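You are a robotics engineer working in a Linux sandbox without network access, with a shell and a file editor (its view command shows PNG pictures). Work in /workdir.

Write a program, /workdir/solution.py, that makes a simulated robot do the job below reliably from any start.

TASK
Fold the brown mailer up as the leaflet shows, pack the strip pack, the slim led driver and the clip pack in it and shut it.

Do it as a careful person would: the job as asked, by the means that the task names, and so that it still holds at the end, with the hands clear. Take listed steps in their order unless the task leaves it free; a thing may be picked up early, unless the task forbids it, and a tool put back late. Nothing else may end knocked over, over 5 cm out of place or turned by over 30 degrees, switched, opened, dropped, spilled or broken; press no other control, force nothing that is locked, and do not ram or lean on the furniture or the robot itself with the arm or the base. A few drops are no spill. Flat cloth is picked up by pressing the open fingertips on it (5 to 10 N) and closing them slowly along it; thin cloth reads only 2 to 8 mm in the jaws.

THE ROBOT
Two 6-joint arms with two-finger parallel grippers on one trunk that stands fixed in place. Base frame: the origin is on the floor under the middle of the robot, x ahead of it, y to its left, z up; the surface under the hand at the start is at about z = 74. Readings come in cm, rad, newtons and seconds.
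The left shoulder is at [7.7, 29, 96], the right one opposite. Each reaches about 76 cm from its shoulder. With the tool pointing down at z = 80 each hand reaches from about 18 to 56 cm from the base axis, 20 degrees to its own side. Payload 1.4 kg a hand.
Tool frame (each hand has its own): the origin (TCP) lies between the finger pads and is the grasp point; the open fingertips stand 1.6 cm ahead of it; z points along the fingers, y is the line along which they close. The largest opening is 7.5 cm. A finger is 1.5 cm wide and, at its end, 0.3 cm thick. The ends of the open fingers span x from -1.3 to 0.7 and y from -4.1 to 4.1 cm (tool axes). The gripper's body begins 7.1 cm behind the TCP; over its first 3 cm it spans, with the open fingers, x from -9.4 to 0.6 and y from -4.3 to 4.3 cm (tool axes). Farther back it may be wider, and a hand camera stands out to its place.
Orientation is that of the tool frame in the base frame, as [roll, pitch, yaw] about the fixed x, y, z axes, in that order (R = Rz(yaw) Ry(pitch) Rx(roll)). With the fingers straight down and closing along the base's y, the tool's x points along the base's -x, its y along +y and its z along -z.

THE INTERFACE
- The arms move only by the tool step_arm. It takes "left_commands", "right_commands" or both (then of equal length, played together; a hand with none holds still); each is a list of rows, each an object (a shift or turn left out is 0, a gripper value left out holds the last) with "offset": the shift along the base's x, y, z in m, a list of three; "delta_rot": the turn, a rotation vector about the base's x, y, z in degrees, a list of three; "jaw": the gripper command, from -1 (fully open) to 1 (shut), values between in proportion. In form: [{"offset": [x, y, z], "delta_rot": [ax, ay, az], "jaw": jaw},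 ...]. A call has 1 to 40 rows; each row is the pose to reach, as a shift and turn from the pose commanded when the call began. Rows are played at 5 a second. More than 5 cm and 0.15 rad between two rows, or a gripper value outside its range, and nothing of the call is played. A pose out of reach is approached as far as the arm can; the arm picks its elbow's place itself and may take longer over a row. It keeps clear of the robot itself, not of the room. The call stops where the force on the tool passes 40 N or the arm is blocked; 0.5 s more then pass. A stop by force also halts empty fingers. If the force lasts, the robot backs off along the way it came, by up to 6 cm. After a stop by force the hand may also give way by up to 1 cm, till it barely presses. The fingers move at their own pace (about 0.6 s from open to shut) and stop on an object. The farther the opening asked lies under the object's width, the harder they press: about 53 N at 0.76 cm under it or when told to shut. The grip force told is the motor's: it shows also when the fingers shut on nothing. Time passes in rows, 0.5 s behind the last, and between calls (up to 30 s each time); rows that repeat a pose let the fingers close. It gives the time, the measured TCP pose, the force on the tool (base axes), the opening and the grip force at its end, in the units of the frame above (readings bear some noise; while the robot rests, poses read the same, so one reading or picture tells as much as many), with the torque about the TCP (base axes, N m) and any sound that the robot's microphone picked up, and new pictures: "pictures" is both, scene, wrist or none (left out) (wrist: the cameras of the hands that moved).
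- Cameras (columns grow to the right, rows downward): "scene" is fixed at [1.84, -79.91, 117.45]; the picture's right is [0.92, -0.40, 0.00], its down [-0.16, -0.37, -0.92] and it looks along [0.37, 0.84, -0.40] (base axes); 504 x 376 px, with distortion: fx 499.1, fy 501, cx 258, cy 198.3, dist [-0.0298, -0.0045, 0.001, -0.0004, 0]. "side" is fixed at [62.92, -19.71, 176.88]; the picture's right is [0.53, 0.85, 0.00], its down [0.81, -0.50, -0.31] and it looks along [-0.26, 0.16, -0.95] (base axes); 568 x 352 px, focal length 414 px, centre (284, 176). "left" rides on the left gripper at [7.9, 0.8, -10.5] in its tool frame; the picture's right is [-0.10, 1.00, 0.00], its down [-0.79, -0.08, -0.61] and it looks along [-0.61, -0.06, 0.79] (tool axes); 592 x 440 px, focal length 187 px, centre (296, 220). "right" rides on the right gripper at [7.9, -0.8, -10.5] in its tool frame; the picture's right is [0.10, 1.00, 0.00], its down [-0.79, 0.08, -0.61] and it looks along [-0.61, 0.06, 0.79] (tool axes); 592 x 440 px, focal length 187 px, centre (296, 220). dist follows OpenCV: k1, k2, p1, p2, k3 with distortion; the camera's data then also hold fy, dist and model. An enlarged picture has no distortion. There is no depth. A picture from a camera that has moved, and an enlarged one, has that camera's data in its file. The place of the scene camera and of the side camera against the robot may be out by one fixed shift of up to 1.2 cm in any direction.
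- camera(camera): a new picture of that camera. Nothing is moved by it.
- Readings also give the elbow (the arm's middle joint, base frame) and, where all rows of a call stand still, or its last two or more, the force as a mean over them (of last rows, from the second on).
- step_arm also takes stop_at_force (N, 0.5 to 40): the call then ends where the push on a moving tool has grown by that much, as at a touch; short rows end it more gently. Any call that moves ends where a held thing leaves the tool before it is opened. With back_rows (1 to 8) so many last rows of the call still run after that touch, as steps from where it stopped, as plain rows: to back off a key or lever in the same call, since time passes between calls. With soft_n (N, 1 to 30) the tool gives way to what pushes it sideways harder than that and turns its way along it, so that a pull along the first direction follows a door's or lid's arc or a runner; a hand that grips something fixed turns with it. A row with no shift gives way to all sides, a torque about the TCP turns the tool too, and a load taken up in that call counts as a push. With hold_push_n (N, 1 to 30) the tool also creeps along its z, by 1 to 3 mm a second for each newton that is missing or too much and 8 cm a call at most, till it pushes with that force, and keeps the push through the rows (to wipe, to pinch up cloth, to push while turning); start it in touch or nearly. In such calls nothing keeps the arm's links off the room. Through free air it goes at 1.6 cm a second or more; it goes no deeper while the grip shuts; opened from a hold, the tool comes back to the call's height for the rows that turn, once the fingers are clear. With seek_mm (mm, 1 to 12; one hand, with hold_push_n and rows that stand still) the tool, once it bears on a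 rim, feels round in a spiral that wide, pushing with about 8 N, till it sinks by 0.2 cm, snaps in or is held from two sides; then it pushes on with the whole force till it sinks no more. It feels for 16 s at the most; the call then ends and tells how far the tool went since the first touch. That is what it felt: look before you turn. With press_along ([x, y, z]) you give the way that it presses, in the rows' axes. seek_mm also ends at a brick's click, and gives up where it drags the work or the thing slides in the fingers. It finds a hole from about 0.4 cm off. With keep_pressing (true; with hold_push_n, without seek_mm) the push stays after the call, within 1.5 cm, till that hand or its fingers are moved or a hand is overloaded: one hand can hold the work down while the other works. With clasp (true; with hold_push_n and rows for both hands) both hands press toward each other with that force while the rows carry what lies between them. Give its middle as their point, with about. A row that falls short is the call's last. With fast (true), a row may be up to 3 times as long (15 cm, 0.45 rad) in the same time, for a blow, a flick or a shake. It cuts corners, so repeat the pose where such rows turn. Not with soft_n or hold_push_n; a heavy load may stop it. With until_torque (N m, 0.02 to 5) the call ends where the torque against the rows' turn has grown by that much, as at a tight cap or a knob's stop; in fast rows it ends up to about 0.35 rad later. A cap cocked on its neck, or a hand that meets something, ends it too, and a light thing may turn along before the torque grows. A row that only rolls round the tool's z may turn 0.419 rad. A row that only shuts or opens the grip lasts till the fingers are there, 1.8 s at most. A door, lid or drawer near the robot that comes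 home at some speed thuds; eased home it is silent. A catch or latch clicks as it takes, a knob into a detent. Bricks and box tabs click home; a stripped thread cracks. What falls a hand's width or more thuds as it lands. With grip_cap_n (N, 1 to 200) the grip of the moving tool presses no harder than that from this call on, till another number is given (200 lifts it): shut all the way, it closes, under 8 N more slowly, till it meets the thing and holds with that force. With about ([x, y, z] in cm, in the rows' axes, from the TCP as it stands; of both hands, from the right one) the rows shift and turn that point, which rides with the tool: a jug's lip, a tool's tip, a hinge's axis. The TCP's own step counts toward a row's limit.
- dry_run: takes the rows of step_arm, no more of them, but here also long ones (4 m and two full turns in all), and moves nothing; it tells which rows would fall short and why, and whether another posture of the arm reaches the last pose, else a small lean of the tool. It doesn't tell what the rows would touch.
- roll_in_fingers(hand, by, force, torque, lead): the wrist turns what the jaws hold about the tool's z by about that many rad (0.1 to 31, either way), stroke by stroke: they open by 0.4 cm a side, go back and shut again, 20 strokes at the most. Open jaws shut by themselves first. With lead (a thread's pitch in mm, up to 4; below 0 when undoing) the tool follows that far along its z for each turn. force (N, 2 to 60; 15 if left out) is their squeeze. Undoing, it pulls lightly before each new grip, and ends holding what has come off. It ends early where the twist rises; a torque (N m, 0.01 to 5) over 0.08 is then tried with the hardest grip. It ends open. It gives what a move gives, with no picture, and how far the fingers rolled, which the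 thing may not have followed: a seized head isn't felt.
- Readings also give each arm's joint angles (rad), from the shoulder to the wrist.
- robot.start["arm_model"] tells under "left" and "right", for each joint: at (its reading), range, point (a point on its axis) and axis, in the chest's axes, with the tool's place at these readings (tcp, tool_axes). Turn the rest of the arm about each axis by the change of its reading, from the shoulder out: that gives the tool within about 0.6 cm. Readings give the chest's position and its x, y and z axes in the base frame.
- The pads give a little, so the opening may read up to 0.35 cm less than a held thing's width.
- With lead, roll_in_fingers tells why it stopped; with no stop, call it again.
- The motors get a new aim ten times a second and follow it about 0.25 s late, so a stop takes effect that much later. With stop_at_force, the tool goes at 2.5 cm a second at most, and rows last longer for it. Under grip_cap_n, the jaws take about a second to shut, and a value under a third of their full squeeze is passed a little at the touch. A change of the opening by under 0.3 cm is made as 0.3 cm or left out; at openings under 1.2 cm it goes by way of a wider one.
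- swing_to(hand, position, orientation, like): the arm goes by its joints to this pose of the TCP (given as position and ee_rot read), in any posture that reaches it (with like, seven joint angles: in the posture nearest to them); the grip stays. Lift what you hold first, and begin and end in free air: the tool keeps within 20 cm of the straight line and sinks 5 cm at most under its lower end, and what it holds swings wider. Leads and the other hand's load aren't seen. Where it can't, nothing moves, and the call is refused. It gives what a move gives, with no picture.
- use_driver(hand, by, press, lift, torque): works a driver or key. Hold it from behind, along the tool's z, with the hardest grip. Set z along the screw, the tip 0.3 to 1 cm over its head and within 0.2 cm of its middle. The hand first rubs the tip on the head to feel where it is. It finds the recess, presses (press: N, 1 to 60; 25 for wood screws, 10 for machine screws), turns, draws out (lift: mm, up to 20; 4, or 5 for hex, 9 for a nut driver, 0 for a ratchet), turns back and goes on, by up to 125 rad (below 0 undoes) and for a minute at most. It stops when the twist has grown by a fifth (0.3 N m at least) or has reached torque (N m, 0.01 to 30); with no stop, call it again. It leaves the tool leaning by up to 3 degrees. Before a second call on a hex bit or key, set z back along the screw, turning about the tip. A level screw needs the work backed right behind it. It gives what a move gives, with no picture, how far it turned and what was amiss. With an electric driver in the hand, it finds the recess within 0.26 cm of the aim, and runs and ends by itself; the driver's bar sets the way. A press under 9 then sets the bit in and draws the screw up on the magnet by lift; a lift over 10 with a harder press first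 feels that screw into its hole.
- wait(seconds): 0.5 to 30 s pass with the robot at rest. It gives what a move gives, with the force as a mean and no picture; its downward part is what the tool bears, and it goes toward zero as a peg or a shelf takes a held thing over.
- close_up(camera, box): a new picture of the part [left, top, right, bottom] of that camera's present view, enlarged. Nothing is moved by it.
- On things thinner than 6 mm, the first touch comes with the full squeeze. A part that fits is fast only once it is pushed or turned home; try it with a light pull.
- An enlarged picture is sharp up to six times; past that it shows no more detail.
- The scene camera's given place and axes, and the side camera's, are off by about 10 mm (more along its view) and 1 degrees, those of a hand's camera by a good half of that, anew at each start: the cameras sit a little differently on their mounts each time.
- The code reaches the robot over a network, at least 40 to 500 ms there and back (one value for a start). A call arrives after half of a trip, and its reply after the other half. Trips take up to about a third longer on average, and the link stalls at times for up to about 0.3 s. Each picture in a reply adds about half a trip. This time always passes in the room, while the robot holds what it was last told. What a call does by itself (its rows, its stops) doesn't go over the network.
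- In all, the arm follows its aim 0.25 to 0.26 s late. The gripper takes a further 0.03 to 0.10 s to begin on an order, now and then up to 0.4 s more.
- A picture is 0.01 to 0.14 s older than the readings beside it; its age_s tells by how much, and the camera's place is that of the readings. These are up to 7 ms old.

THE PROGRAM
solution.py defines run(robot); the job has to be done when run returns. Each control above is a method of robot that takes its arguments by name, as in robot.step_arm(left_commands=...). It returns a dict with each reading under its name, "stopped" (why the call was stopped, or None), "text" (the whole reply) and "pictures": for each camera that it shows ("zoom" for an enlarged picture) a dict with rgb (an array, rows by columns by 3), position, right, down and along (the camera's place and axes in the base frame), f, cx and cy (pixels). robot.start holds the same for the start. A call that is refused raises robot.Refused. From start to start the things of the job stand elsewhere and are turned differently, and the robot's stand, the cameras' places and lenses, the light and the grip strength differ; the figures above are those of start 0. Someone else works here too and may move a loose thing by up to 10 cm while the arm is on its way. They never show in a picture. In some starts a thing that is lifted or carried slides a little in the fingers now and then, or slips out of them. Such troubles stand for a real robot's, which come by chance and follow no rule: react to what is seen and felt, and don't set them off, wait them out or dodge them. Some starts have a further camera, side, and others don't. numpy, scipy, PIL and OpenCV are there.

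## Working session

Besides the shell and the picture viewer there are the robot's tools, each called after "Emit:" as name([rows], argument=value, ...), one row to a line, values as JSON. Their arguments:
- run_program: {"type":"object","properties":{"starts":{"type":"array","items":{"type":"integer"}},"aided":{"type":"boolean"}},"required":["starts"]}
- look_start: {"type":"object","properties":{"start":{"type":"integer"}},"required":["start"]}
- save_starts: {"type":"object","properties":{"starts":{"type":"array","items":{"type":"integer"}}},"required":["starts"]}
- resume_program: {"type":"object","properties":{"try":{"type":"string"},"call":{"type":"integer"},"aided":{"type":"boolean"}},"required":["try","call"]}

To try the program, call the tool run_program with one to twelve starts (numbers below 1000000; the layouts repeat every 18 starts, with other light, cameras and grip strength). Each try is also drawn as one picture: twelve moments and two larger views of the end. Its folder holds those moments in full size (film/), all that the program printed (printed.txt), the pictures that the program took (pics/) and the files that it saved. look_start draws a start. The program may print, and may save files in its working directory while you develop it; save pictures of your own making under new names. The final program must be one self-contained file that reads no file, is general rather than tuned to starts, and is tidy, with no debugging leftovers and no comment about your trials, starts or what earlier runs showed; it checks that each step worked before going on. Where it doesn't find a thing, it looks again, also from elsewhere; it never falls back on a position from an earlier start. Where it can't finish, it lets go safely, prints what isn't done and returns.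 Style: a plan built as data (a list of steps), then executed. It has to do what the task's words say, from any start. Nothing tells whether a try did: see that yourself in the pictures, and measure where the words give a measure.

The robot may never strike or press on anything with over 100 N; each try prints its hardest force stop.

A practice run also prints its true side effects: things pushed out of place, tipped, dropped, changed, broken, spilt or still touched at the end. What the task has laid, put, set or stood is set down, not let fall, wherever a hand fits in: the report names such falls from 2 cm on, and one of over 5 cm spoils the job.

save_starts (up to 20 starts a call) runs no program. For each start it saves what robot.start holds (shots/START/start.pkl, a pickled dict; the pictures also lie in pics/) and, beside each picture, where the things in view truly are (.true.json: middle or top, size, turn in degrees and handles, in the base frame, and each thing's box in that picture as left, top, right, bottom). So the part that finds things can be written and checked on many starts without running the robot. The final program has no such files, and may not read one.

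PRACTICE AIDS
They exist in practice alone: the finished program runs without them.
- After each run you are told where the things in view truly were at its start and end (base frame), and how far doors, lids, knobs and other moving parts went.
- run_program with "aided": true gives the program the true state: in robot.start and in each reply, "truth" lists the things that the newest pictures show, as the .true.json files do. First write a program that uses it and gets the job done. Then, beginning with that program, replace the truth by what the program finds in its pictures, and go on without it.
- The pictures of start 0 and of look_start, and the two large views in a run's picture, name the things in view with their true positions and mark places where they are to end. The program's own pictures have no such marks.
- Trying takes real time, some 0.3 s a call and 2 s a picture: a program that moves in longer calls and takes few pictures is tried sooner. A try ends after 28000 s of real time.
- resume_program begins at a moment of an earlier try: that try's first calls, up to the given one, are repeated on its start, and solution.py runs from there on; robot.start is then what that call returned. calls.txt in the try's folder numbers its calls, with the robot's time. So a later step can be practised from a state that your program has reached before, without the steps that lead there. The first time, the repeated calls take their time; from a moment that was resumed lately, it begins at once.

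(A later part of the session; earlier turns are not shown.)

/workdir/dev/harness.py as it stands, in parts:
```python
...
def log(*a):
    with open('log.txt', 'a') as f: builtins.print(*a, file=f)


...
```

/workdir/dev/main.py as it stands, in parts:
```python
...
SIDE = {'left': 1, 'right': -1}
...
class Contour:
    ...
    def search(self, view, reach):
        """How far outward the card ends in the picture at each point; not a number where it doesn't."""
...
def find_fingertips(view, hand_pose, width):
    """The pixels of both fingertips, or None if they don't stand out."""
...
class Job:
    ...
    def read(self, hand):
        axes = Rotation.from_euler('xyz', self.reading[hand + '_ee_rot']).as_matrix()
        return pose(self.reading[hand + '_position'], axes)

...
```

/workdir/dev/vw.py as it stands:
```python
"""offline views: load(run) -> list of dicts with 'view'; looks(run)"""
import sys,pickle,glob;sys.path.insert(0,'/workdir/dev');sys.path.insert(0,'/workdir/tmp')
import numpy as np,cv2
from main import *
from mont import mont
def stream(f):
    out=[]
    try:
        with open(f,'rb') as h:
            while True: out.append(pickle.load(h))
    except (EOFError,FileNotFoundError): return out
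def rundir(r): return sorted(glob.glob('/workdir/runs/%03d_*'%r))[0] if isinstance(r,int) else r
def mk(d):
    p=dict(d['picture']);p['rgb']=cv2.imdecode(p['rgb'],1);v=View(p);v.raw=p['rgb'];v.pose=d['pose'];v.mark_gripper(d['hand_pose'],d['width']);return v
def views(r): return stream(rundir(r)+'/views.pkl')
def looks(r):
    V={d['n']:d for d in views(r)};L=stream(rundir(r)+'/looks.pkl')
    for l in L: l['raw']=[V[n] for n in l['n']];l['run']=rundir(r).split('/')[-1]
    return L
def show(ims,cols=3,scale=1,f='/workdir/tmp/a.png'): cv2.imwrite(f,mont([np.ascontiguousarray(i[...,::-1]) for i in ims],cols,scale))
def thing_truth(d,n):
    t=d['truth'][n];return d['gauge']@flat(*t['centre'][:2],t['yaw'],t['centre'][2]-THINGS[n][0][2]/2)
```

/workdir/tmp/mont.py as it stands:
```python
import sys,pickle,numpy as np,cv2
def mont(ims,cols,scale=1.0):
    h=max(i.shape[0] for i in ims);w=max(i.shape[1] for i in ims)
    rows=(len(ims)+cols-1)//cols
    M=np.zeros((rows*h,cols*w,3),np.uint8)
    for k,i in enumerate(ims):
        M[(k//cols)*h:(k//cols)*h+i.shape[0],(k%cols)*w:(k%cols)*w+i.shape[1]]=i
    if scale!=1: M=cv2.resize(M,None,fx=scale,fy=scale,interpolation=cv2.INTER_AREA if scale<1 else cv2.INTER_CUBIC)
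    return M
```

```bash
cd /workdir && cat src/g_pack.py
```

```text
# ---------------------------------------------------------------------------------- packing

SQUEEZE = 20
# For each thing: u and v where it is set down, v where it is let go, its turn, the tilt that keeps
# the hand clear of the lid, and the slant of the hand on it. v counts toward the driver's side.
BERTHS = {'strip pack': (1.7, 0, 0, -90, 18, 15), 'clip pack': (2.4, -3.2, -3.2, 0, 0, 42),
          'slim led driver': (2.8, 3.9, 2.0, -90, 22, 15)}
SEARCH = ((36, 28), (36, -28), (56, 28), (56, -28), (24, 40), (24, -40), (50, 6), (26, 10), (26, -10),
          (46, 46), (46, -46), (50, -10))


def hand_for(place):
    return 'left' if place[1, 3] > -4 else 'right'


def overlook(x, y):
    """A pose from which the hand's camera sees that part of the table."""
    tilt = np.interp(x, [24, 36, 60], [-12, 0, 28])
    return tool([np.clip(x + 3, 29, 43), np.clip(y, -44, 44), TABLE + 18], lean(0, tilt), -U)


def make_room(job, hand, y):
    if SIDE[hand] * (y - job.true(OTHER[hand])[1, 3]) < 32:
        job.travel({OTHER[hand]: overlook(36, -38 * SIDE[hand])}, step=4)


def survey(job, x, y):
    """Looks at a part of the table; from the side once the lid stands up."""
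    hand = hand_for(flat(x, y, 0))
    if job.angles['back'] > 45:
        y = SIDE[hand] * max(abs(y), 26)
    make_room(job, hand, y)
    job.travel({hand: overlook(x, y)}, {hand: OPEN}, step=4, hold=1)
    return job.view(hand)


def look_for_thing(job, name, near=None):
    """Looks where the thing should be, then over the whole table, and first wherever its colour shows."""
    spots, tried = ([near[:2, 3]] if near is not None else []) + list(SEARCH), []
    while spots and len(tried) < 24:
        tried.append(spots.pop(0))
        view = survey(job, *tried[-1])
        seen = {other: find_thing(view, other) for other in THINGS if other not in job.packed}
        job.things.update({other: place for other, place in seen.items() if place is not None})
        if seen[name] is not None:
            return
        for pixels in next(patches(view, name))[-2:]:
            glimpse = view.on_level(pixels, TABLE + 1).mean(0)[:2]
            if (np.abs(glimpse - [42, 0]) < [28, 55]).all() and np.linalg.norm(glimpse - tried, axis=1).min() > 5:
                spots.insert(0, glimpse)
    raise Trouble(f'the {name} was not found')


def find_things(job):
    job.first_hand = first_grip(job)[0]
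    for name in THINGS:
        if name not in job.things:
            look_for_thing(job, name)


def thing_grip(turn, slant, tilt=0, shift=0):
    """A grip from above in a thing's own frame; with no turn, the fingers close across its width."""
    along = cos(slant) * lean(90, tilt) + sin(slant) * U
    height = 0.3 + 0.7 * abs(sin(slant)) + 2 * abs(sin(tilt))
    return flat(0, 0, turn, 0) @ tool([shift, 0, height], along, -U)


def grip_span(name, turn):
    """The angle by which a grip is askew, the thing's width between the fingers, and their opening for it."""
    askew = abs((turn + 45) % 90 - 45)
    width = THINGS[name][0][int(abs(cos(turn)) > 0.7)]
    return askew, width, min(OPEN, width + 2.4 + askew / 20)


def packing_grips(name):
    return [(turn, BERTHS[name][-1], 0, 0) for turn in (0, 180)]


def all_grips(name):
    length = THINGS[name][0][0]
    turns, shifts = ((0, 180, 90, 270), (0, 1, -1)) if length < 6 else ((0, 180), (0, length / 4, -length / 4))
    turns = [turn + askew for turn in turns for askew in ((0, 15, -15, 30, -30) if turn % 180 == 0 else (0,))]
    return list(product(turns, (-15, 0, 15, 30, 42), (0, 8, -8, 16, -16), shifts))


def approach(frame):
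    return [shifted(backed(frame, 8), [-0.15 * (frame[0, 3] - 35), 0, 5]), backed(frame, 8), frame]


def obstacles(job, name):
    """Points on the mailer's edges and on the things other than this one."""
    frames = np.array([job.place @ panel(part, job.angles) for part in PANELS])[EDGE_PANEL]
    points = [np.einsum('nij,nj->ni', frames[:, :3, :3], EDGE_POINT) + frames[:, :3, 3]]
    grid = np.array(list(product(np.linspace(-0.5, 0.5, 17), np.linspace(-0.5, 0.5, 7), (0.4, 1))))
    points += [apply(place, grid * THINGS[other][0]) for other, place in job.things.items()
               if other != name and other not in job.packed]
    return np.concatenate(points)


def rank_grips(job, hand, name, place, grips):
    """The grips (turn, slant, tilt, shift) that are in reach and free, those first that keep off the room best."""
    choices, points = [], obstacles(job, name)
    points = points[np.linalg.norm(points - place[:3, 3], axis=1) < 32]
    for grip in grips:
        way = approach(place @ thing_grip(*grip))
        overhang = max(0, apply(way[-1], HULL)[:, 0].max() - max(place[0, 3] + 2, 55))
        if overhang < 6 and job.arms[hand].margin(way[-1]) > 0.12:
            askew, _, opening = grip_span(name, grip[0])
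            margin = min(job.arms[hand].margin(frame) for frame in way)
            gap = min(hand_gap(frame, opening, points) for frame in way)
            oddness = askew / 8 + abs(grip[1] - 15) / 30 + grip[2] ** 2 / 50 + abs(grip[3])
            if margin > 0.12 and gap > 0.25:
                choices.append((overhang + oddness - 6 * min(margin, 0.35) - 6 * min(gap, 1), grip))
    return [grip for _, grip in sorted(choices)]


def hold_seen(job, hand, name, held):
    """The hand's pose in the held thing's frame as the camera sees it; None if the thing sits badly or is gone."""
    slide = find_slide(job.view(hand), name, job.true(hand), held) if job.width(hand) > 2 else None
    if slide is None or (np.abs(slide) > [0.6 + THINGS[name][0][0] / 8, 22]).any():
        return None
    return inverse(slid(held, *(slide - np.clip(slide, [-0.3, -6], [0.3, 6]))))


def pick(job, hand, name, grips):
    """Takes a thing after a last look at it. Gives the hand's pose in the thing's frame, or None."""
    place = job.things[name]
    make_room(job, hand, place[1, 3])
    grip = next((grip for grip in rank_grips(job, hand, name, place, grips)[:40]
                 if job.reaches(hand, approach(place @ thing_grip(*grip)))), None)
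    require(grip, f'the {name} is out of reach')
    held, (askew, width, opening) = thing_grip(*grip), grip_span(name, grip[0])
    job.travel({hand: approach(place @ held)[:2]}, {hand: OPEN}, step=4, hold=1)
    seen = find_thing(job.view(hand), name)
    if seen is not None and np.linalg.norm((seen - place)[:3, 3]) < 2 and abs(seen[:2, 0] @ place[:2, 0]) > cos(12):
        job.things[name] = seen = seen @ flat(0, 0, 180 * (seen[:2, 0] @ place[:2, 0] < 0), 0)
        job.travel({hand: backed(seen @ held, 4)}, {hand: opening})
        job.travel({hand: seen @ held}, step=1.5, hold=1, stop_at_force=16)
        if job.true(hand)[2, 3] < (seen @ held)[2, 3] + 0.6:
            job.travel({hand: seen @ held}, {hand: 0}, hold=5, grip_cap_n=SQUEEZE)
            lag = (inverse(seen) @ job.true(hand) - held)[:3, 3]
            held = shifted(held, lag - (lag @ held[:3, 1]) * held[:3, 1])
            if -0.6 < job.width(hand) - width < 0.6 + askew / 20 and (
                    grip not in packing_grips(name) or hold_seen(job, hand, name, held) is not None):
                return held
        release(job, hand)
    job.travel({hand: approach(place @ held)[1::-1]})
    look_for_thing(job, name, place)
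    return None


def release(job, hand):
    job.travel({hand: job.arms[hand].true(job.aims[hand])}, {hand: job.width(hand) + 1}, hold=3, grip_cap_n=200)


def put_down(job, hand, name, place, held):
    """Sets a thing on the table, and sees where it has got to."""
    job.travel({hand: shifted(place @ held, 3 * UP)})
    if job.width(hand) > 2:
        job.travel({hand: place @ held}, step=1, hold=1, stop_at_force=16)
    release(job, hand)
    job.travel({hand: [backed(job.true(hand), 2), shifted(backed(place @ held, 2), 9 * UP)]})
    look_for_thing(job, name, place)


def in_the_way(job, name, place):
    """Whether a thing at this place lies where the mailer or the hands will pass."""
    corners = apply(place, corners_of(name, (0,)))
    around = np.concatenate([corners + 3 * heading(azimuth) for azimuth in range(0, 360, 45)])
    swept = any((panel_at(apply(inverse(blend(job.place, MIDDLE, share)), around)) >= 0).any()
                for share in np.linspace(0, 1, 6))
    by_ear = np.abs(apply(inverse(job.place), corners)[:, :2] - [13, 20 * SIDE[job.first_hand]]) < 11
    by_box = np.abs(corners[:, :2] - [42, 0]) < [22, 32]
    return swept or by_ear.all(1).any() or by_box.all(1).any()


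def is_ready(job, hand, name, place):
    """Whether a thing at this place is off the mailer's way, and can be taken from there for packing."""
    return not in_the_way(job, name, place) and any(
        (SIDE[hand] * apply(place @ thing_grip(*grip), HULL)[:, 1]).min() > 17
        for grip in rank_grips(job, hand, name, place, packing_grips(name)))


def find_parking(job, hand, name):
    """Free places for a thing, the best first, that will still do if it comes to lie a little off."""
    length, width, _ = THINGS[name][0]
    area = [(x, y, 0) for x in np.linspace(-length / 2 - 2, length / 2 + 2, 25)
            for y in np.linspace(-width / 2 - 2.5, width / 2 + 2.5, 15)]
    spots = [flat(x, y * SIDE[hand], yaw) for x in range(30, 53, 2) for y in range(35, 54, 2) for yaw in (0, -20, 20)]
    spots.sort(key=lambda spot: np.hypot(spot[0, 3] - 40, 0.6 * (abs(spot[1, 3]) - 35)) + abs(yaw_of(spot)) / 4)
    points, body = np.array([apply(spot, area) for spot in spots]), apply(job.things[name], corners_of(name))
    bare = np.any([bare_table(survey(job, x, 42 * SIDE[hand]), points, body) for x in (44, 31)], 0).mean(1) > 0.99
    slips = [flat(x, -0.7 * SIDE[hand], yaw, 0) for x in (-0.7, 0.7) for yaw in (-5, 5)]
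    spots = list(islice((spot for spot in compress(spots, bare)
                         if all(is_ready(job, hand, name, spot @ slip) for slip in slips)), 12))
    require(spots, f'there is no room to set the {name} aside')
    return spots


def set_aside(job, name):
    for _ in range(7):
        hand = hand_for(job.things[name])
        if is_ready(job, hand, name, job.things[name]):
            return
        spots = find_parking(job, hand, name)
        held = pick(job, hand, name, all_grips(name))
        if held is not None:
            spot = max((spot @ flat(0, 0, turn, 0) for spot in spots for turn in (0, 180)),
                       key=lambda place: min(0.2, job.arms[hand].margin(backed(place @ held, 3))))
            job.travel({hand: shifted(job.true(hand), 3 * UP)})
            put_down(job, hand, name, spot, held)
    raise Trouble(f'the {name} could not be set aside')


def berth(job, hand, name, held):
    """The poses of a hand that holds a thing over the box, where it sets it down and where it lets go."""
    u, first, last, turn, tilt, _ = BERTHS[name]
    side = SIDE[hand_for(job.things['slim led driver'])]
    lowest = CARD + 0.05 + THINGS[name][0][1] / 2 * sin(tilt)
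    turn = turn * SIDE[hand] + 180 * (held[0, 0] > 0)
    first, last = (mirrored(hand, hinge([u, 0, lowest], -V, tilt) @ flat(u, side * v, turn, lowest) @ held)
                   for v in (first, last))
    return shifted(first, [-2.5, 0, 8]), first, last


def put_in(job, hand, name, held):
    """Carries a thing low over the table and into the box; puts it back if it has slid in the fingers."""
    over = berth(job, hand, name, held)[0]
    way = [shifted(job.at(hand), 3 * UP), pose([over[0, 3], 21, 5.5], over[:3, :3]),
           pose([over[0, 3], 19, over[2, 3]], over[:3, :3]), over]
    job.move(hand, way)
    seen = hold_seen(job, hand, name, held)
    if seen is not None:
        over, first, last = berth(job, hand, name, seen)
        job.move(hand, [over, shifted(first, [-0.3, 0, 3]), first, last], step=1.2, hold=1, stop_at_force=16)
    if job.width(hand) < 2 or job.at(hand)[2, 3] < over[2, 3] - 4.2:
        release(job, hand)
        job.move(hand, [shifted(job.at(hand), [-0.3, 0, 3]), over])
        return True
    job.move(hand, way[:0:-1])
    put_down(job, hand, name, job.things[name], held)
    return False


def look_into_box(job, hand, name):
    """Whether a thing's colour shows in the box, and its corners if it lies flat on the floor."""
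    job.move(hand, PEEK, 6, hold=1)
    view = job.view(hand)
    box = inverse(Fit([view], job.place, job.angles, {}, 1).place)
    inside = any(len(pixels) > 25 and (np.abs(apply(box, view.on_level(pixels, TABLE + 2)).mean(0)[:2]) < [6, 9.5]).all()
                 for pixels in next(patches(view, name)))
    seen = find_thing(view, name, TABLE + CARD)
    return inside, None if seen is None else apply(box @ seen, corners_of(name))


def slide_to_front(job, hand):
    """The lid keeps a hand that holds a thing from the front of the box; shut fingers get there."""
    job.move(hand, nudger(1.5, 6), 0, hold=1)
    job.move(hand, [nudger(4.4, 3), nudger(4.4, 1), nudger(2.3, 1), nudger(1, 1.1), nudger(-1.1, 1)], step=0.8, hold=1)
    job.move(hand, [nudger(0, 1.2), nudger(0, 9)])


def pack(job, name):
    for _ in range(6):
        set_aside(job, name)
        centre_box(job, ASIDE)
        hand = hand_for(job.things[name])
        held = pick(job, hand, name, packing_grips(name))
        if held is not None and put_in(job, hand, name, held):
            inside, corners = look_into_box(job, hand, name)
            if inside and name == 'strip pack':
                slide_to_front(job, hand)
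                inside, corners = look_into_box(job, hand, name)
            job.move(hand, ASIDE, step=4)
            if inside:
                job.packed.add(name)
                return
            look_for_thing(job, name, job.things[name])
    raise Trouble(f'the {name} could not be packed')
```

```bash
cd /workdir && ./F 090_start23 "pack the strip" "hold the lid" 220 | grep -n "st\[\|slide\|===\|nudg" | cut -c1-200 | head -30; echo; ./F 090_start29 "find the things" zzzz 200 | grep  "cl\[\|sl\[\|===\|take_back\|STOP\|LOOK" | sed 's/ lag\[[^]]*\]//g' | cut -c1-170 | tail -32
```

```text
1:=== call 276, 458 s: pack the strip pack
8:#287 477s put_in:1598 R[-1.1 -0.1 9.2] lag[-0.2 -0.3 -0.1] F[-3 3 -0] w3.08g19 st[39.6 0.7 83.5 86.0 18.0]
9:#289 482s put_in:1602 R[1.4 0.2 1.3] lag[-0.2 -0.0 -0.0] F[-2 0 4] w3.08g19 st[42.0 0.3 75.5 86.0 18.0]
10:#290 484s put_in:1604/release:1520 R[1.4 0.2 1.3] lag[-0.2 -0.1 0.0] F[-0 0 1] w4.10 st[42.2 0.3 75.1 85.0 0.0]
13:#294 489s slide_to_front:1625 R[1.3 -0.0 5.7] lag[-0.2 -0.0 -0.3] F[2 -4 -1] w0.00 
14:#295 493s slide_to_front:1626 R[-0.9 -0.2 0.8] lag[0.2 -0.2 -0.2] F[1 -2 -1] w0.00 st[37.7 0.7 75.1 80.0 0.0]
15:#296 495s slide_to_front:1627 R[-0.1 -0.1 8.6] lag[-0.1 -0.1 -0.4] F[-2 1 -2] w0.00 
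18:=== call 300, 502 s: pack the clip pack
31:=== call 319, 538 s: pack the slim led driver
44:=== call 338, 572 s: hold the lid

#82 113s set_aside:1577 L[11.7 35.3 3.6] F[-5 -1 -1] w3.90g16 sl[58.8 32.2 77.7 102.0 0.0]
#83 117s put_down:1525 L[-7.7 37.5 3.7] F[6 2 -2] w3.90g16 sl[40.0 36.1 77.6 2.0 1.0]
#84 119s put_down:1527 L[-7.6 37.4 0.9] F[-5 -1 2] w3.90g16 sl[40.1 36.0 74.9 1.0 1.0]
=== call 89, 126 s: set the clip pack aside
#100 140s set_aside:1577 L[-9.6 30.1 3.4] F[0 -0 -2] w4.15g16 cl[37.4 28.7 77.6 3.0 0.0]
#102 144s put_down:1525 L[-8.4 45.4 3.5] F[-4 -2 1] w0.00 cl[38.6 37.4 76.6 1.0 0.0]
#115 158s pick:1505 L[-8.4 38.7 1.6] F[1 -0 -1] w6.55 sl[40.3 36.3 74.9 0.0 0.0] cl[38.9 36.1 76.6 0.0 0.0]
=== call 120, 164 s: raise the back wall
#121 168s take_back_ear:1073 R[9.4 17.0 4.4] F[-6 -0 1] w2.98 L[8.1 3.4 10.6] F[-2 1 1] w0.00 
  LOOK look:1067 0.4s err[-0.14 0.04 -0.08] Rbe 1/0 
#124 172s take_back_ear:1076 L[8.0 3.3 0.3] F[-8 4 12] w0.00 
#132 188s take_back_ear:1080 R[9.3 16.9 4.6] F[3 -0 1] w2.98 box[0.1 0.6 -0.3] 
  LOOK look:1067 0.3s err[-0.14 0.08 -0.26] Rbe 1/0 
#135 191s take_back_ear:1083 L[7.9 3.3 10.9] F[2 -2 -3] w0.00 
#136 192s take_back_ear:1073 R[9.3 16.9 4.5] F[-3 1 2] w2.98 L[8.0 3.2 10.3] F[-5 2 1] w0.00 
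  LOOK look:1067 0.4s err[-0.18 -0.02 -0.21] Rbe 1/0 
#139 195s take_back_ear:1076 L[7.8 3.3 0.3] F[-3 0 11] w0.00 
#147 212s take_back_ear:1080 R[9.3 16.8 4.5] F[1 -1 1] w2.98 box[0.2 1.1 0.3] 
  LOOK look:1067 0.3s err[-0.05 0.11 -0.04] Rbe 1/0 
#150 214s take_back_ear:1083 L[7.7 2.8 11.1] F[-1 1 -2] w0.00 
#151 215s take_back_ear:1073 R[9.3 16.8 4.4] F[-6 -0 2] w2.98 L[7.8 3.3 10.3] F[3 -1 0] w0.00 
  LOOK look:1067 0.4s err[-0.17 -0.02 -0.09] Rbe 1/0 
#154 218s take_back_ear:1076 L[8.0 3.3 0.3] F[-7 3 12] w0.00 
#162 235s take_back_ear:1080 R[9.3 16.8 4.2] F[5 1 -2] w2.98 box[0.1 0.5 0.6] 
  LOOK look:1067 0.3s err[-0.19 0.02 -0.13] Rbe 1/0 
#165 237s take_back_ear:1083 L[8.0 3.3 11.1] F[1 -0 -2] w0.00 
#166 238s take_back_ear:1073 R[9.4 16.9 4.4] F[-5 -0 2] w2.98 L[8.0 3.3 10.0] F[7 -3 -0] w0.00 
  LOOK look:1067 0.4s err[-0.23 -0.04 -0.06] Rbe 1/0 
#169 242s take_back_ear:1076 L[8.0 3.3 0.3] F[-2 2 10] w0.00 
#177 256s take_back_ear:1080 R[9.2 16.9 4.4] F[6 1 -2] w2.98 box[-0.0 0.5 0.2] 
  LOOK look:1067 0.3s err[-0.18 0.05 -0.07] Rbe 1/0 
STOPPED raise the back wall Trouble('stopped in row 3 (right hand): the force on the tool passed its limit at 40 N (the readings are from after the stop); the commanded p
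```

```bash
cd /workdir && ./F 090_start29 "set the clip" zzzz 200 | sed 's/ lag\[[^]]*\]//g' | sed -n '2,22p' | cut -c1-150; echo ...; ./F 090_start29 "raise the back" zzzz 200 | grep pry_ear | sed -n '1,14p;$p' | cut -c1-130; grep foot runs/090_start{29,27,32}/log.txt; echo; ./F 090_start32 "raise the back" zzzz 200 | grep -v "take_back_ear\|let_go" | sed 's/ [0-9]*s / /' | cut -c1-130 | head -60
```

```text
#90 127s survey:1400 L[-5.6 44.6 18.0] F[3 2 1] w7.50 
#92 128s survey:1400 L[-14.3 43.7 17.9] F[0 1 -0] w7.50 
#95 132s pick:1500 L[-11.7 29.6 8.5] F[-0 -0 1] w7.50 
#97 133s pick:1504 L[-10.6 30.0 4.6] F[1 -1 2] w6.60 
#98 136s pick:1505 L[-9.6 30.1 0.5] F[-2 -0 1] w6.60 
#99 139s pick:1507 L[-9.5 30.1 0.6] F[-0 -0 1] w4.15g15 
#100 140s set_aside:1577 L[-9.6 30.1 3.4] F[0 -0 -2] w4.15g16 cl[37.4 28.7 77.6 3.0 0.0]
   !! #101 step_arm ['stopped in row 5 (left hand): the held thing left the tool; the commanded pose is now the measured one']
#102 144s put_down:1525 L[-8.4 45.4 3.5] F[-4 -2 1] w0.00 cl[38.6 37.4 76.6 1.0 0.0]
#103 145s put_down:1528/release:1520 L[-8.4 45.4 3.5] F[1 1 -0] w1.00 
#104 147s put_down:1529 L[-9.0 45.3 11.3] F[2 0 -1] w1.00 
#105 148s survey:1400 L[-5.5 45.6 18.1] F[-4 -1 -0] w7.45 
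#107 150s survey:1400 L[-5.5 44.8 17.9] F[5 2 0] w7.45 
#109 151s survey:1400 L[-14.2 43.9 17.9] F[2 1 0] w7.45 
#112 155s pick:1500 L[-10.9 38.1 8.4] F[-0 -0 1] w7.45 
#114 156s pick:1504 L[-9.2 38.8 4.4] F[-4 -2 2] w6.55 
   !! #115 step_arm ["stopped in row 3 (left hand): the force on the tool changed by as much as was asked; the commanded pose now lies on the row's li
#115 158s pick:1505 L[-8.4 38.7 1.6] F[1 -0 -1] w6.55 sl[40.3 36.3 74.9 0.0 0.0] cl[38.9 36.1 76.6 0.0 0.0]
#116 160s pick:1513/release:1520 L[-8.4 38.7 1.6] F[1 0 -1] w7.45 
#117 162s pick:1514 L[-11.4 38.0 13.1] F[-0 -0 -1] w7.45 
#118 163s survey:1400 L[-5.9 38.6 17.9] F[-5 -2 -2] w7.45 
...
#125 174s pry_ear:1035 R[9.3 14.1 1.3] lag[0.0 -0.1 0.3] F[-1 -0 1] w3.98 
#126 176s pry_ear:1038 R[9.3 14.0 0.4] lag[0.0 -0.2 0.2] F[0 -0 1] w3.98 
#127 176s pry_ear:1038 R[9.3 14.1 0.3] lag[0.0 -0.1 0.3] F[-3 1 4] w3.98 
#128 178s pry_ear:1038 R[9.3 14.0 0.2] lag[-0.0 -0.2 0.5] F[5 -0 6] w3.98 
#129 181s pry_ear:1042 R[9.5 12.2 0.4] lag[-0.1 2.0 -0.4] F[5 4 3] w4.03g3 
#130 184s pry_ear:1046 R[9.8 8.1 4.6] lag[0.1 -0.2 0.2] F[-6 2 -0] w3.98 box[0.1 0.6 -0.3] 
#131 187s pry_ear:1047 R[9.2 12.8 3.8] F[5 -2 -1] w3.98 box[0.1 0.6 -0.3] 
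#140 198s pry_ear:1035 R[9.2 14.2 1.2] lag[-0.1 -0.0 0.2] F[0 1 2] w3.98 
#141 199s pry_ear:1038 R[9.2 14.2 0.3] F[-4 1 2] w3.98 
#142 200s pry_ear:1038 R[9.2 14.2 0.3] lag[-0.1 -0.1 0.3] F[-4 2 3] w3.98 
#143 201s pry_ear:1038 R[9.2 14.2 0.2] lag[-0.1 -0.0 0.5] F[-3 2 6] w3.98 
#144 204s pry_ear:1042 R[9.4 11.9 0.4] lag[-0.2 2.0 -0.5] F[-1 6 2] w4.03g2 
#145 208s pry_ear:1046 R[9.8 7.7 4.6] lag[0.1 -0.2 0.2] F[-6 2 -0] w3.98 box[0.2 1.1 0.3] 
#146 210s pry_ear:1047 R[9.0 12.5 3.8] lag[-0.3 -0.1 -0.1] F[4 -1 -1] w3.98 box[0.2 1.1 0.3] 
#176 255s pry_ear:1047 R[9.2 13.8 3.8] F[6 -2 -0] w3.98 box[-0.0 0.5 0.2] 
runs/090_start29/log.txt:left foot [-1.2 0.1 -0.0] [0.3 0.1 -0.1] joints [0.2 -0.4 0.0 -2.4 -2.5 1.9] mount [0.17 0.65 -0.01] [0.1 -0.5 -0.3]
runs/090_start29/log.txt:right foot [1.2 -0.1 -0.9] [-0.2 -0.1 -0.1] joints [-0.2 -0.8 0.6 4.2 1.6 2.5] mount [0.10 -0.27 -1.27] [0.1 0.9 -0.8]
runs/090_start27/log.txt:left foot [-0.5 -0.2 -0.5] [0.8 -0.3 -0.1] joints [0.2 -0.2 0.6 -5.2 -1.1 2.9] mount [0.56 0.19 -3.24] [-0.1 -1.1 0.3]
runs/090_start27/log.txt:right foot [0.5 0.2 -0.3] [0.1 -0.1 0.0] joints [0.0 -0.9 0.7 -0.4 1.5 -2.5] mount [0.36 0.20 -0.67] [0.1 -0.2 -0.4]
runs/090_start32/log.txt:left foot [-0.1 -0.3 -1.2] [0.6 -1.2 -0.1] joints [0.2 -0.7 1.0 -1.3 -0.7 0.3] mount [0.07 0.35 -1.70] [0.1 0.7 -1.8]
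runs/090_start32/log.txt:right foot [0.1 0.3 -0.3] [-0.3 -0.9 0.1] joints [0.2 -0.1 1.3 0.6 1.4 -1.1] mount [0.21 0.52 -1.15] [-0.3 -0.6 1.5]

=== call 89, 145 s: raise the back wall
  LOOK look:1067 0.3s err[-0.44 -0.57 0.66] Lbe 1/0 NOTE 
#94 pry_ear:1035 L[9.3 14.1 1.3] lag[-0.0 -0.1 0.3] F[-0 0 2] w4.00 box[-0.4 -0.6 0.7] 
#95 pry_ear:1038 L[9.2 14.2 0.3] F[0 -0 1] w4.00 box[-0.4 -0.6 0.7] 
#96 pry_ear:1038 L[9.3 14.1 0.2] lag[0.0 -0.1 0.2] F[-1 0 2] w4.00 box[-0.4 -0.6 0.7] 
#97 pry_ear:1038 L[9.3 14.1 0.0] lag[0.0 -0.1 0.3] F[-1 0 3] w4.00 box[-0.4 -0.6 0.7] 
#98 pry_ear:1038 L[9.3 14.2 0.0] lag[0.0 -0.1 0.5] F[1 1 5] w4.00 box[-0.4 -0.6 0.7] 
#99 pry_ear:1038 L[9.3 14.1 -0.0] lag[-0.0 -0.1 0.6] F[-4 0 8] w3.97 box[-0.4 -0.6 0.7] 
#100 pry_ear:1042 L[9.3 12.2 0.1] lag[0.1 1.9 -0.3] F[3 5 2] w4.03g3 box[-0.4 -0.6 0.7] 
#101 pry_ear:1046 L[9.3 10.6 3.9] lag[-0.2 2.2 -0.3] F[1 7 4] w4.06g3 box[-0.4 -0.6 0.7] Lbe=44
#102 pry_ear:1047 L[9.3 13.0 3.5] lag[0.0 0.1 -0.2] F[-3 -1 -0] w4.00 box[-0.4 -0.6 0.6] Lbe=19
  LOOK look:1067 0.3s err[-0.33 -0.43 0.77] Lbe 16/19 
#106 scoop_ear:1054 L[9.3 10.6 2.4] lag[-0.0 0.3 -0.3] F[5 2 -2] w3.01 box[-0.3 -0.4 0.8] Lbe=38
#107 scoop_ear:1056 L[9.2 11.2 1.5] lag[0.2 0.2 -0.1] F[-5 -1 1] w1.21 box[-0.3 -0.4 0.8] 
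#108 scoop_ear:1057/grip:739 L[9.1 11.0 1.6] F[5 1 1] w0.22 box[-0.3 -0.4 0.8] Lbe=44
#110 draw_blank_near:1092 L[-6.0 19.8 1.8] lag[-0.2 -0.2 -0.0] F[-0 0 -1] w0.22 box[-4.4 5.8 46.8] back=2 Lbe=43 base=2
#111 draw_blank_near:1094 L[9.0 11.3 1.2] F[-2 -0 2] w0.22 back=-0 Lbe=32
  LOOK draw_blank_near:1096 0.2s err[-0.01 -0.09 0.04] Lbe 18/22 
  LOOK look:1067 0.4s err[-0.05 -0.07 0.07] Lbe 19/22 
#120 scoop_ear:1054 L[9.3 10.3 2.9] F[-0 1 2] w3.01 
#121 scoop_ear:1056 L[9.1 11.0 1.6] F[-3 0 1] w1.21 
#122 scoop_ear:1057/grip:739 L[9.0 11.0 1.6] F[1 0 -0] w0.00 
  LOOK look:1067 0.4s err[-0.13 -0.09 0.04] Lbe 13/16 
#130 scoop_ear:1054 L[9.2 10.3 2.8] F[-1 1 2] w3.01 
#131 scoop_ear:1056 L[9.0 11.0 1.6] F[-3 0 2] w1.21 
#132 scoop_ear:1057/grip:739 L[9.1 11.0 1.6] F[-1 -0 1] w0.00 
  LOOK look:1067 0.5s err[-0.11 -0.10 0.05] Lbe 13/16 
#140 scoop_ear:1054 L[9.3 10.3 2.9] lag[-0.0 0.0 0.2] F[0 1 1] w3.01 
#141 scoop_ear:1056 L[9.0 11.0 1.7] F[-2 0 2] w1.21 
#142 scoop_ear:1057/grip:739 L[9.1 11.0 1.7] F[-3 0 1] w0.00 
  LOOK look:1067 0.4s err[-0.12 -0.12 0.24] Lbe 13/16 
#150 scoop_ear:1054 L[9.3 10.3 2.9] lag[-0.0 -0.0 0.2] F[0 1 0] w3.01 
#151 scoop_ear:1056 L[9.0 11.0 1.7] F[-2 0 2] w1.21 
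#152 scoop_ear:1057/grip:739 L[9.0 11.0 1.7] F[-3 0 1] w0.00 
  LOOK look:1067 0.4s err[-0.11 -0.13 -0.09] Lbe 13/16 
#160 scoop_ear:1054 L[9.2 10.3 2.9] F[-1 1 1] w3.01 
#161 scoop_ear:1056 L[9.0 11.0 1.7] F[-3 0 1] w1.21 
#162 scoop_ear:1057/grip:739 L[9.0 11.0 1.7] F[-1 0 0] w0.00 
  LOOK look:1067 0.4s err[-0.13 -0.07 0.06] Lbe 13/16 
#170 scoop_ear:1054 L[9.3 10.3 2.9] lag[-0.0 0.0 0.2] F[1 1 2] w3.01 
#171 scoop_ear:1056 L[9.1 11.0 1.6] F[-2 0 1] w1.21 
#172 scoop_ear:1057/grip:739 L[9.0 11.0 1.7] F[0 0 -0] w0.00 
  LOOK look:1067 0.4s err[-0.12 -0.16 0.04] Lbe 13/16 
#180 scoop_ear:1054 L[9.2 10.3 3.0] lag[-0.1 -0.0 0.2] F[-0 1 2] w3.01 
#181 scoop_ear:1056 L[9.0 11.0 1.7] F[-2 -1 1] w1.21 
#182 scoop_ear:1057/grip:739 L[8.9 11.0 1.7] F[1 -0 -0] w0.00 
  LOOK look:1067 0.4s err[-0.16 -0.12 0.30] Lbe 13/16 
#190 scoop_ear:1054 L[9.3 10.2 3.0] lag[-0.0 -0.0 0.3] F[-0 0 1] w3.01 
#191 scoop_ear:1056 L[9.0 11.0 1.7] F[-3 1 2] w1.21 
#192 scoop_ear:1057/grip:739 L[9.0 11.0 1.7] F[-0 0 1] w0.00 
  LOOK look:1067 0.4s err[-0.12 -0.15 0.14] Lbe 13/16 
#200 scoop_ear:1054 L[9.2 10.2 2.9] F[1 1 -2] w3.01 
#201 scoop_ear:1056 L[9.0 11.0 1.7] F[-2 0 2] w1.21 
#202 scoop_ear:1057/grip:739 L[9.1 11.0 1.7] F[-2 0 1] w0.00 
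  LOOK look:1067 0.4s err[-0.13 -0.13 0.16] Lbe 14/16 
#210 scoop_ear:1054 L[9.2 10.2 2.9] lag[-0.1 -0.0 0.2] F[-0 0 2] w3.01 
#211 scoop_ear:1056 L[9.1 11.0 1.7] F[-3 1 1] w1.21 
#212 scoop_ear:1057/grip:739 L[9.0 11.0 1.7] F[-2 0 1] w0.00 
STOPPED raise the back wall Trouble('the back ear could not be lifted')
final {'back': 0, 'Rbe': 1, 'Router': 0, 'lid': 0, 'Rwing': 1, 'Rtop': 0, 'Rinner': 0, 'Lfe': 0, 'Lbe': 16, 'front': 0, 'Ltop': 0,
```

```bash
cd /workdir && cat > tmp/t11.py <<'E'
import sys,re,glob; sys.path.insert(0,'/workdir/dev')
from vw import *
for r in sorted(glob.glob('runs/08[014]_*')+glob.glob('runs/090_*')):
    T=open(r+'/log.txt').read()
    if 'foot' not in T: continue
    m=re.search(r'pry_ear:\d+ ([LR])\[\S+ 1[12]\.\d (\S+)\]',T)
    pre=re.findall(r'pry_ear:\d+ ([LR])\[\S+ 1[34]\.\d (-?0\.\d)\] (?:lag\[.*?\] )?F\[\S+ \S+ (\S+)\]',T[:m.start()]) if m else []
    out=r[5:]+' '
    V=[d for d in views(r) if d['where'].startswith('calibrate')]
    for hand in SIDE:
        mt=re.search(hand+r' foot.*mount \[(.*?)\]',T).group(1)
        tips=[]
        for d in V:
            if d['hand']==hand:
                v=mk(d); t=find_fingertips(v,d['hand_pose'],d['width'])
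                if t is not None: tips.append([t[1,0]-t[0,0],t[:,1].mean(),v.focus,d['width']])
        tips=np.array(tips).reshape(-1,4)
        out+='| %s %s n%d sep %.1f±%.1f row %.1f±%.1f f%.0f '%(hand[0],mt.split()[2],len(tips),np.abs(tips[:,0]).mean(),tips[:,0].std(),tips[:,1].mean(),tips[:,1].std(),tips[:,2].mean())
    print(out,'| touch',pre[-1] if pre else '')
E
python3 tmp/t11.py 2>/dev/null
```

```text
080_start1 | l -0.45 n0 sep nan±nan row nan±nan fnan | r -0.37 n0 sep nan±nan row nan±nan fnan  | touch ('R', '0.4', '9')
080_start11 | l -0.31 n0 sep nan±nan row nan±nan fnan | r 0.69 n0 sep nan±nan row nan±nan fnan  | touch ('R', '0.4', '4')
080_start16 | l -0.60 n0 sep nan±nan row nan±nan fnan | r -0.35 n0 sep nan±nan row nan±nan fnan  | touch ('R', '0.2', '2')
080_start3 | l 1.02 n0 sep nan±nan row nan±nan fnan | r -0.02 n0 sep nan±nan row nan±nan fnan  | touch 
080_start4 | l -0.99 n0 sep nan±nan row nan±nan fnan | r -0.05 n0 sep nan±nan row nan±nan fnan  | touch 
080_start7 | l 0.24 n0 sep nan±nan row nan±nan fnan | r -0.27 n0 sep nan±nan row nan±nan fnan  | touch ('R', '0.2', '10')
081_start10 | l -0.08 n0 sep nan±nan row nan±nan fnan | r -1.80 n0 sep nan±nan row nan±nan fnan  | touch ('R', '0.5', '5')
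081_start12 | l 0.79 n0 sep nan±nan row nan±nan fnan | r -1.19 n0 sep nan±nan row nan±nan fnan  | touch ('L', '0.4', '7')
081_start5 | l -0.66 n0 sep nan±nan row nan±nan fnan | r 0.29 n0 sep nan±nan row nan±nan fnan  | touch ('R', '0.4', '5')
081_start6 | l 0.33 n0 sep nan±nan row nan±nan fnan | r -0.75 n0 sep nan±nan row nan±nan fnan  | touch 
081_start8 | l -1.21 n0 sep nan±nan row nan±nan fnan | r -0.19 n0 sep nan±nan row nan±nan fnan  | touch ('L', '0.3', '6')
081_start9 | l -1.98 n0 sep nan±nan row nan±nan fnan | r 0.46 n0 sep nan±nan row nan±nan fnan  | touch 
084_start13 | l -1.17 n0 sep nan±nan row nan±nan fnan | r 0.29 n0 sep nan±nan row nan±nan fnan  | touch ('L', '0.5', '8')
084_start15 | l 0.06 n0 sep nan±nan row nan±nan fnan | r -0.40 n0 sep nan±nan row nan±nan fnan  | touch ('R', '0.2', '4')
084_start17 | l 0.37 n0 sep nan±nan row nan±nan fnan | r -0.49 n0 sep nan±nan row nan±nan fnan  | touch ('R', '0.4', '8')
084_start21 | l 0.12 n0 sep nan±nan row nan±nan fnan | r -0.37 n0 sep nan±nan row nan±nan fnan  | touch ('R', '0.2', '1')
084_start22 | l 0.60 n0 sep nan±nan row nan±nan fnan | r -1.10 n0 sep nan±nan row nan±nan fnan  | touch ('R', '0.4', '6')
084_start24 | l 0.12 n0 sep nan±nan row nan±nan fnan | r -0.26 n0 sep nan±nan row nan±nan fnan  | touch ('R', '0.0', '2')
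084_start25 | l 0.94 n0 sep nan±nan row nan±nan fnan | r 0.13 n0 sep nan±nan row nan±nan fnan  | touch ('R', '0.3', '8')
084_start27 | l -2.77 n0 sep nan±nan row nan±nan fnan | r -0.67 n0 sep nan±nan row nan±nan fnan  | touch ('L', '0.1', '2')
090_start18 | l -0.18 n0 sep nan±nan row nan±nan fnan | r -0.54 n0 sep nan±nan row nan±nan fnan  | touch ('R', '0.4', '6')
090_start19 | l -0.08 n0 sep nan±nan row nan±nan fnan | r -1.08 n0 sep nan±nan row nan±nan fnan  | touch ('R', '0.4', '5')
090_start20 | l -0.90 n0 sep nan±nan row nan±nan fnan | r -0.33 n0 sep nan±nan row nan±nan fnan  | touch ('R', '0.3', '6')
090_start23 | l -0.10 n0 sep nan±nan row nan±nan fnan | r -0.15 n0 sep nan±nan row nan±nan fnan  | touch ('R', '0.2', '8')
090_start26 | l -0.03 n0 sep nan±nan row nan±nan fnan | r 0.63 n0 sep nan±nan row nan±nan fnan  | touch ('L', '0.4', '6')
090_start27 | l -3.24 n0 sep nan±nan row nan±nan fnan | r -0.67 n0 sep nan±nan row nan±nan fnan  | touch ('L', '-0.5', '5')
090_start28 | l 0.10 n0 sep nan±nan row nan±nan fnan | r 0.96 n0 sep nan±nan row nan±nan fnan  | touch ('R', '0.3', '6')
090_start29 | l -0.01 n0 sep nan±nan row nan±nan fnan | r -1.27 n0 sep nan±nan row nan±nan fnan  | touch ('R', '0.2', '6')
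090_start30 | l 0.19 n0 sep nan±nan row nan±nan fnan | r -0.84 n0 sep nan±nan row nan±nan fnan  | touch ('L', '0.4', '6')
090_start32 | l -1.70 n0 sep nan±nan row nan±nan fnan | r -1.15 n0 sep nan±nan row nan±nan fnan  | touch ('L', '-0.0', '8')
```

```bash
cd /workdir && sed -i "s/d\['where'\].startswith('calibrate')/d['title']=='find the blank' and d['n']>3/" tmp/t11.py && sed -i "s/glob.glob('runs\/08\[014\]_\*')+/glob.glob('runs\/084_*')+/" tmp/t11.py && python3 tmp/t11.py 2>/dev/null
```

```text
084_start13 | l -1.17 n7 sep 94.6±0.1 row 205.6±0.1 f187 | r 0.29 n7 sep 104.1±5.4 row 200.9±0.9 f187  | touch ('L', '0.5', '8')
084_start15 | l 0.06 n7 sep 102.6±6.0 row 201.3±2.6 f187 | r -0.40 n7 sep 98.7±7.7 row 198.5±0.7 f187  | touch ('R', '0.2', '4')
084_start17 | l 0.37 n7 sep 105.5±1.3 row 194.4±1.7 f187 | r -0.49 n6 sep 99.6±0.2 row 201.1±0.8 f187  | touch ('R', '0.4', '8')
084_start21 | l 0.12 n7 sep 103.4±0.2 row 209.1±0.2 f187 | r -0.37 n7 sep 100.1±9.7 row 196.3±0.8 f187  | touch ('R', '0.2', '1')
084_start22 | l 0.60 n6 sep 107.1±0.2 row 198.5±0.1 f187 | r -1.10 n6 sep 95.6±1.6 row 194.2±2.7 f187  | touch ('R', '0.4', '6')
084_start24 | l 0.12 n7 sep 103.2±1.3 row 201.0±0.3 f187 | r -0.26 n7 sep 100.0±9.1 row 193.6±2.8 f187  | touch ('R', '0.0', '2')
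084_start25 | l 0.94 n7 sep 110.2±5.0 row 197.7±9.4 f187 | r 0.13 n7 sep 103.4±0.2 row 197.9±2.7 f187  | touch ('R', '0.3', '8')
084_start27 | l -2.77 n7 sep 87.0±7.7 row 201.2±2.7 f187 | r -0.67 n7 sep 97.5±9.0 row 200.0±2.0 f187  | touch ('L', '0.1', '2')
090_start18 | l -0.18 n6 sep 100.9±0.1 row 206.6±0.1 f187 | r -0.54 n6 sep 98.1±0.7 row 193.4±0.2 f187  | touch ('R', '0.4', '6')
090_start19 | l -0.08 n7 sep 101.4±7.2 row 201.3±0.5 f187 | r -1.08 n7 sep 94.9±0.1 row 194.8±0.1 f187  | touch ('R', '0.4', '5')
090_start20 | l -0.90 n7 sep 96.2±2.3 row 195.8±1.6 f187 | r -0.33 n6 sep 99.1±6.4 row 204.6±2.8 f187  | touch ('R', '0.3', '6')
090_start23 | l -0.10 n7 sep 101.7±0.3 row 199.8±0.2 f187 | r -0.15 n7 sep 101.1±4.7 row 202.2±1.6 f187  | touch ('R', '0.2', '8')
090_start26 | l -0.03 n7 sep 101.3±2.7 row 199.8±1.2 f187 | r 0.63 n7 sep 107.6±0.3 row 196.7±0.2 f187  | touch ('L', '0.4', '6')
090_start27 | l -3.24 n7 sep 84.5±9.8 row 201.7±1.7 f187 | r -0.67 n7 sep 97.5±9.4 row 200.0±2.1 f187  | touch ('L', '-0.5', '5')
090_start28 | l 0.10 n7 sep 103.1±0.2 row 196.6±0.1 f187 | r 0.96 n6 sep 109.2±7.9 row 195.3±2.8 f187  | touch ('R', '0.3', '6')
090_start29 | l -0.01 n6 sep 102.6±0.3 row 191.6±0.1 f187 | r -1.27 n6 sep 93.9±8.2 row 204.3±1.1 f187  | touch ('R', '0.2', '6')
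090_start30 | l 0.19 n6 sep 104.3±0.1 row 207.0±0.1 f187 | r -0.84 n6 sep 97.0±0.3 row 191.8±0.3 f187  | touch ('L', '0.4', '6')
090_start32 | l -1.70 n7 sep 91.4±11.2 row 198.5±5.9 f187 | r -1.15 n7 sep 95.1±2.9 row 194.6±3.3 f187  | touch ('L', '-0.0', '8')
```

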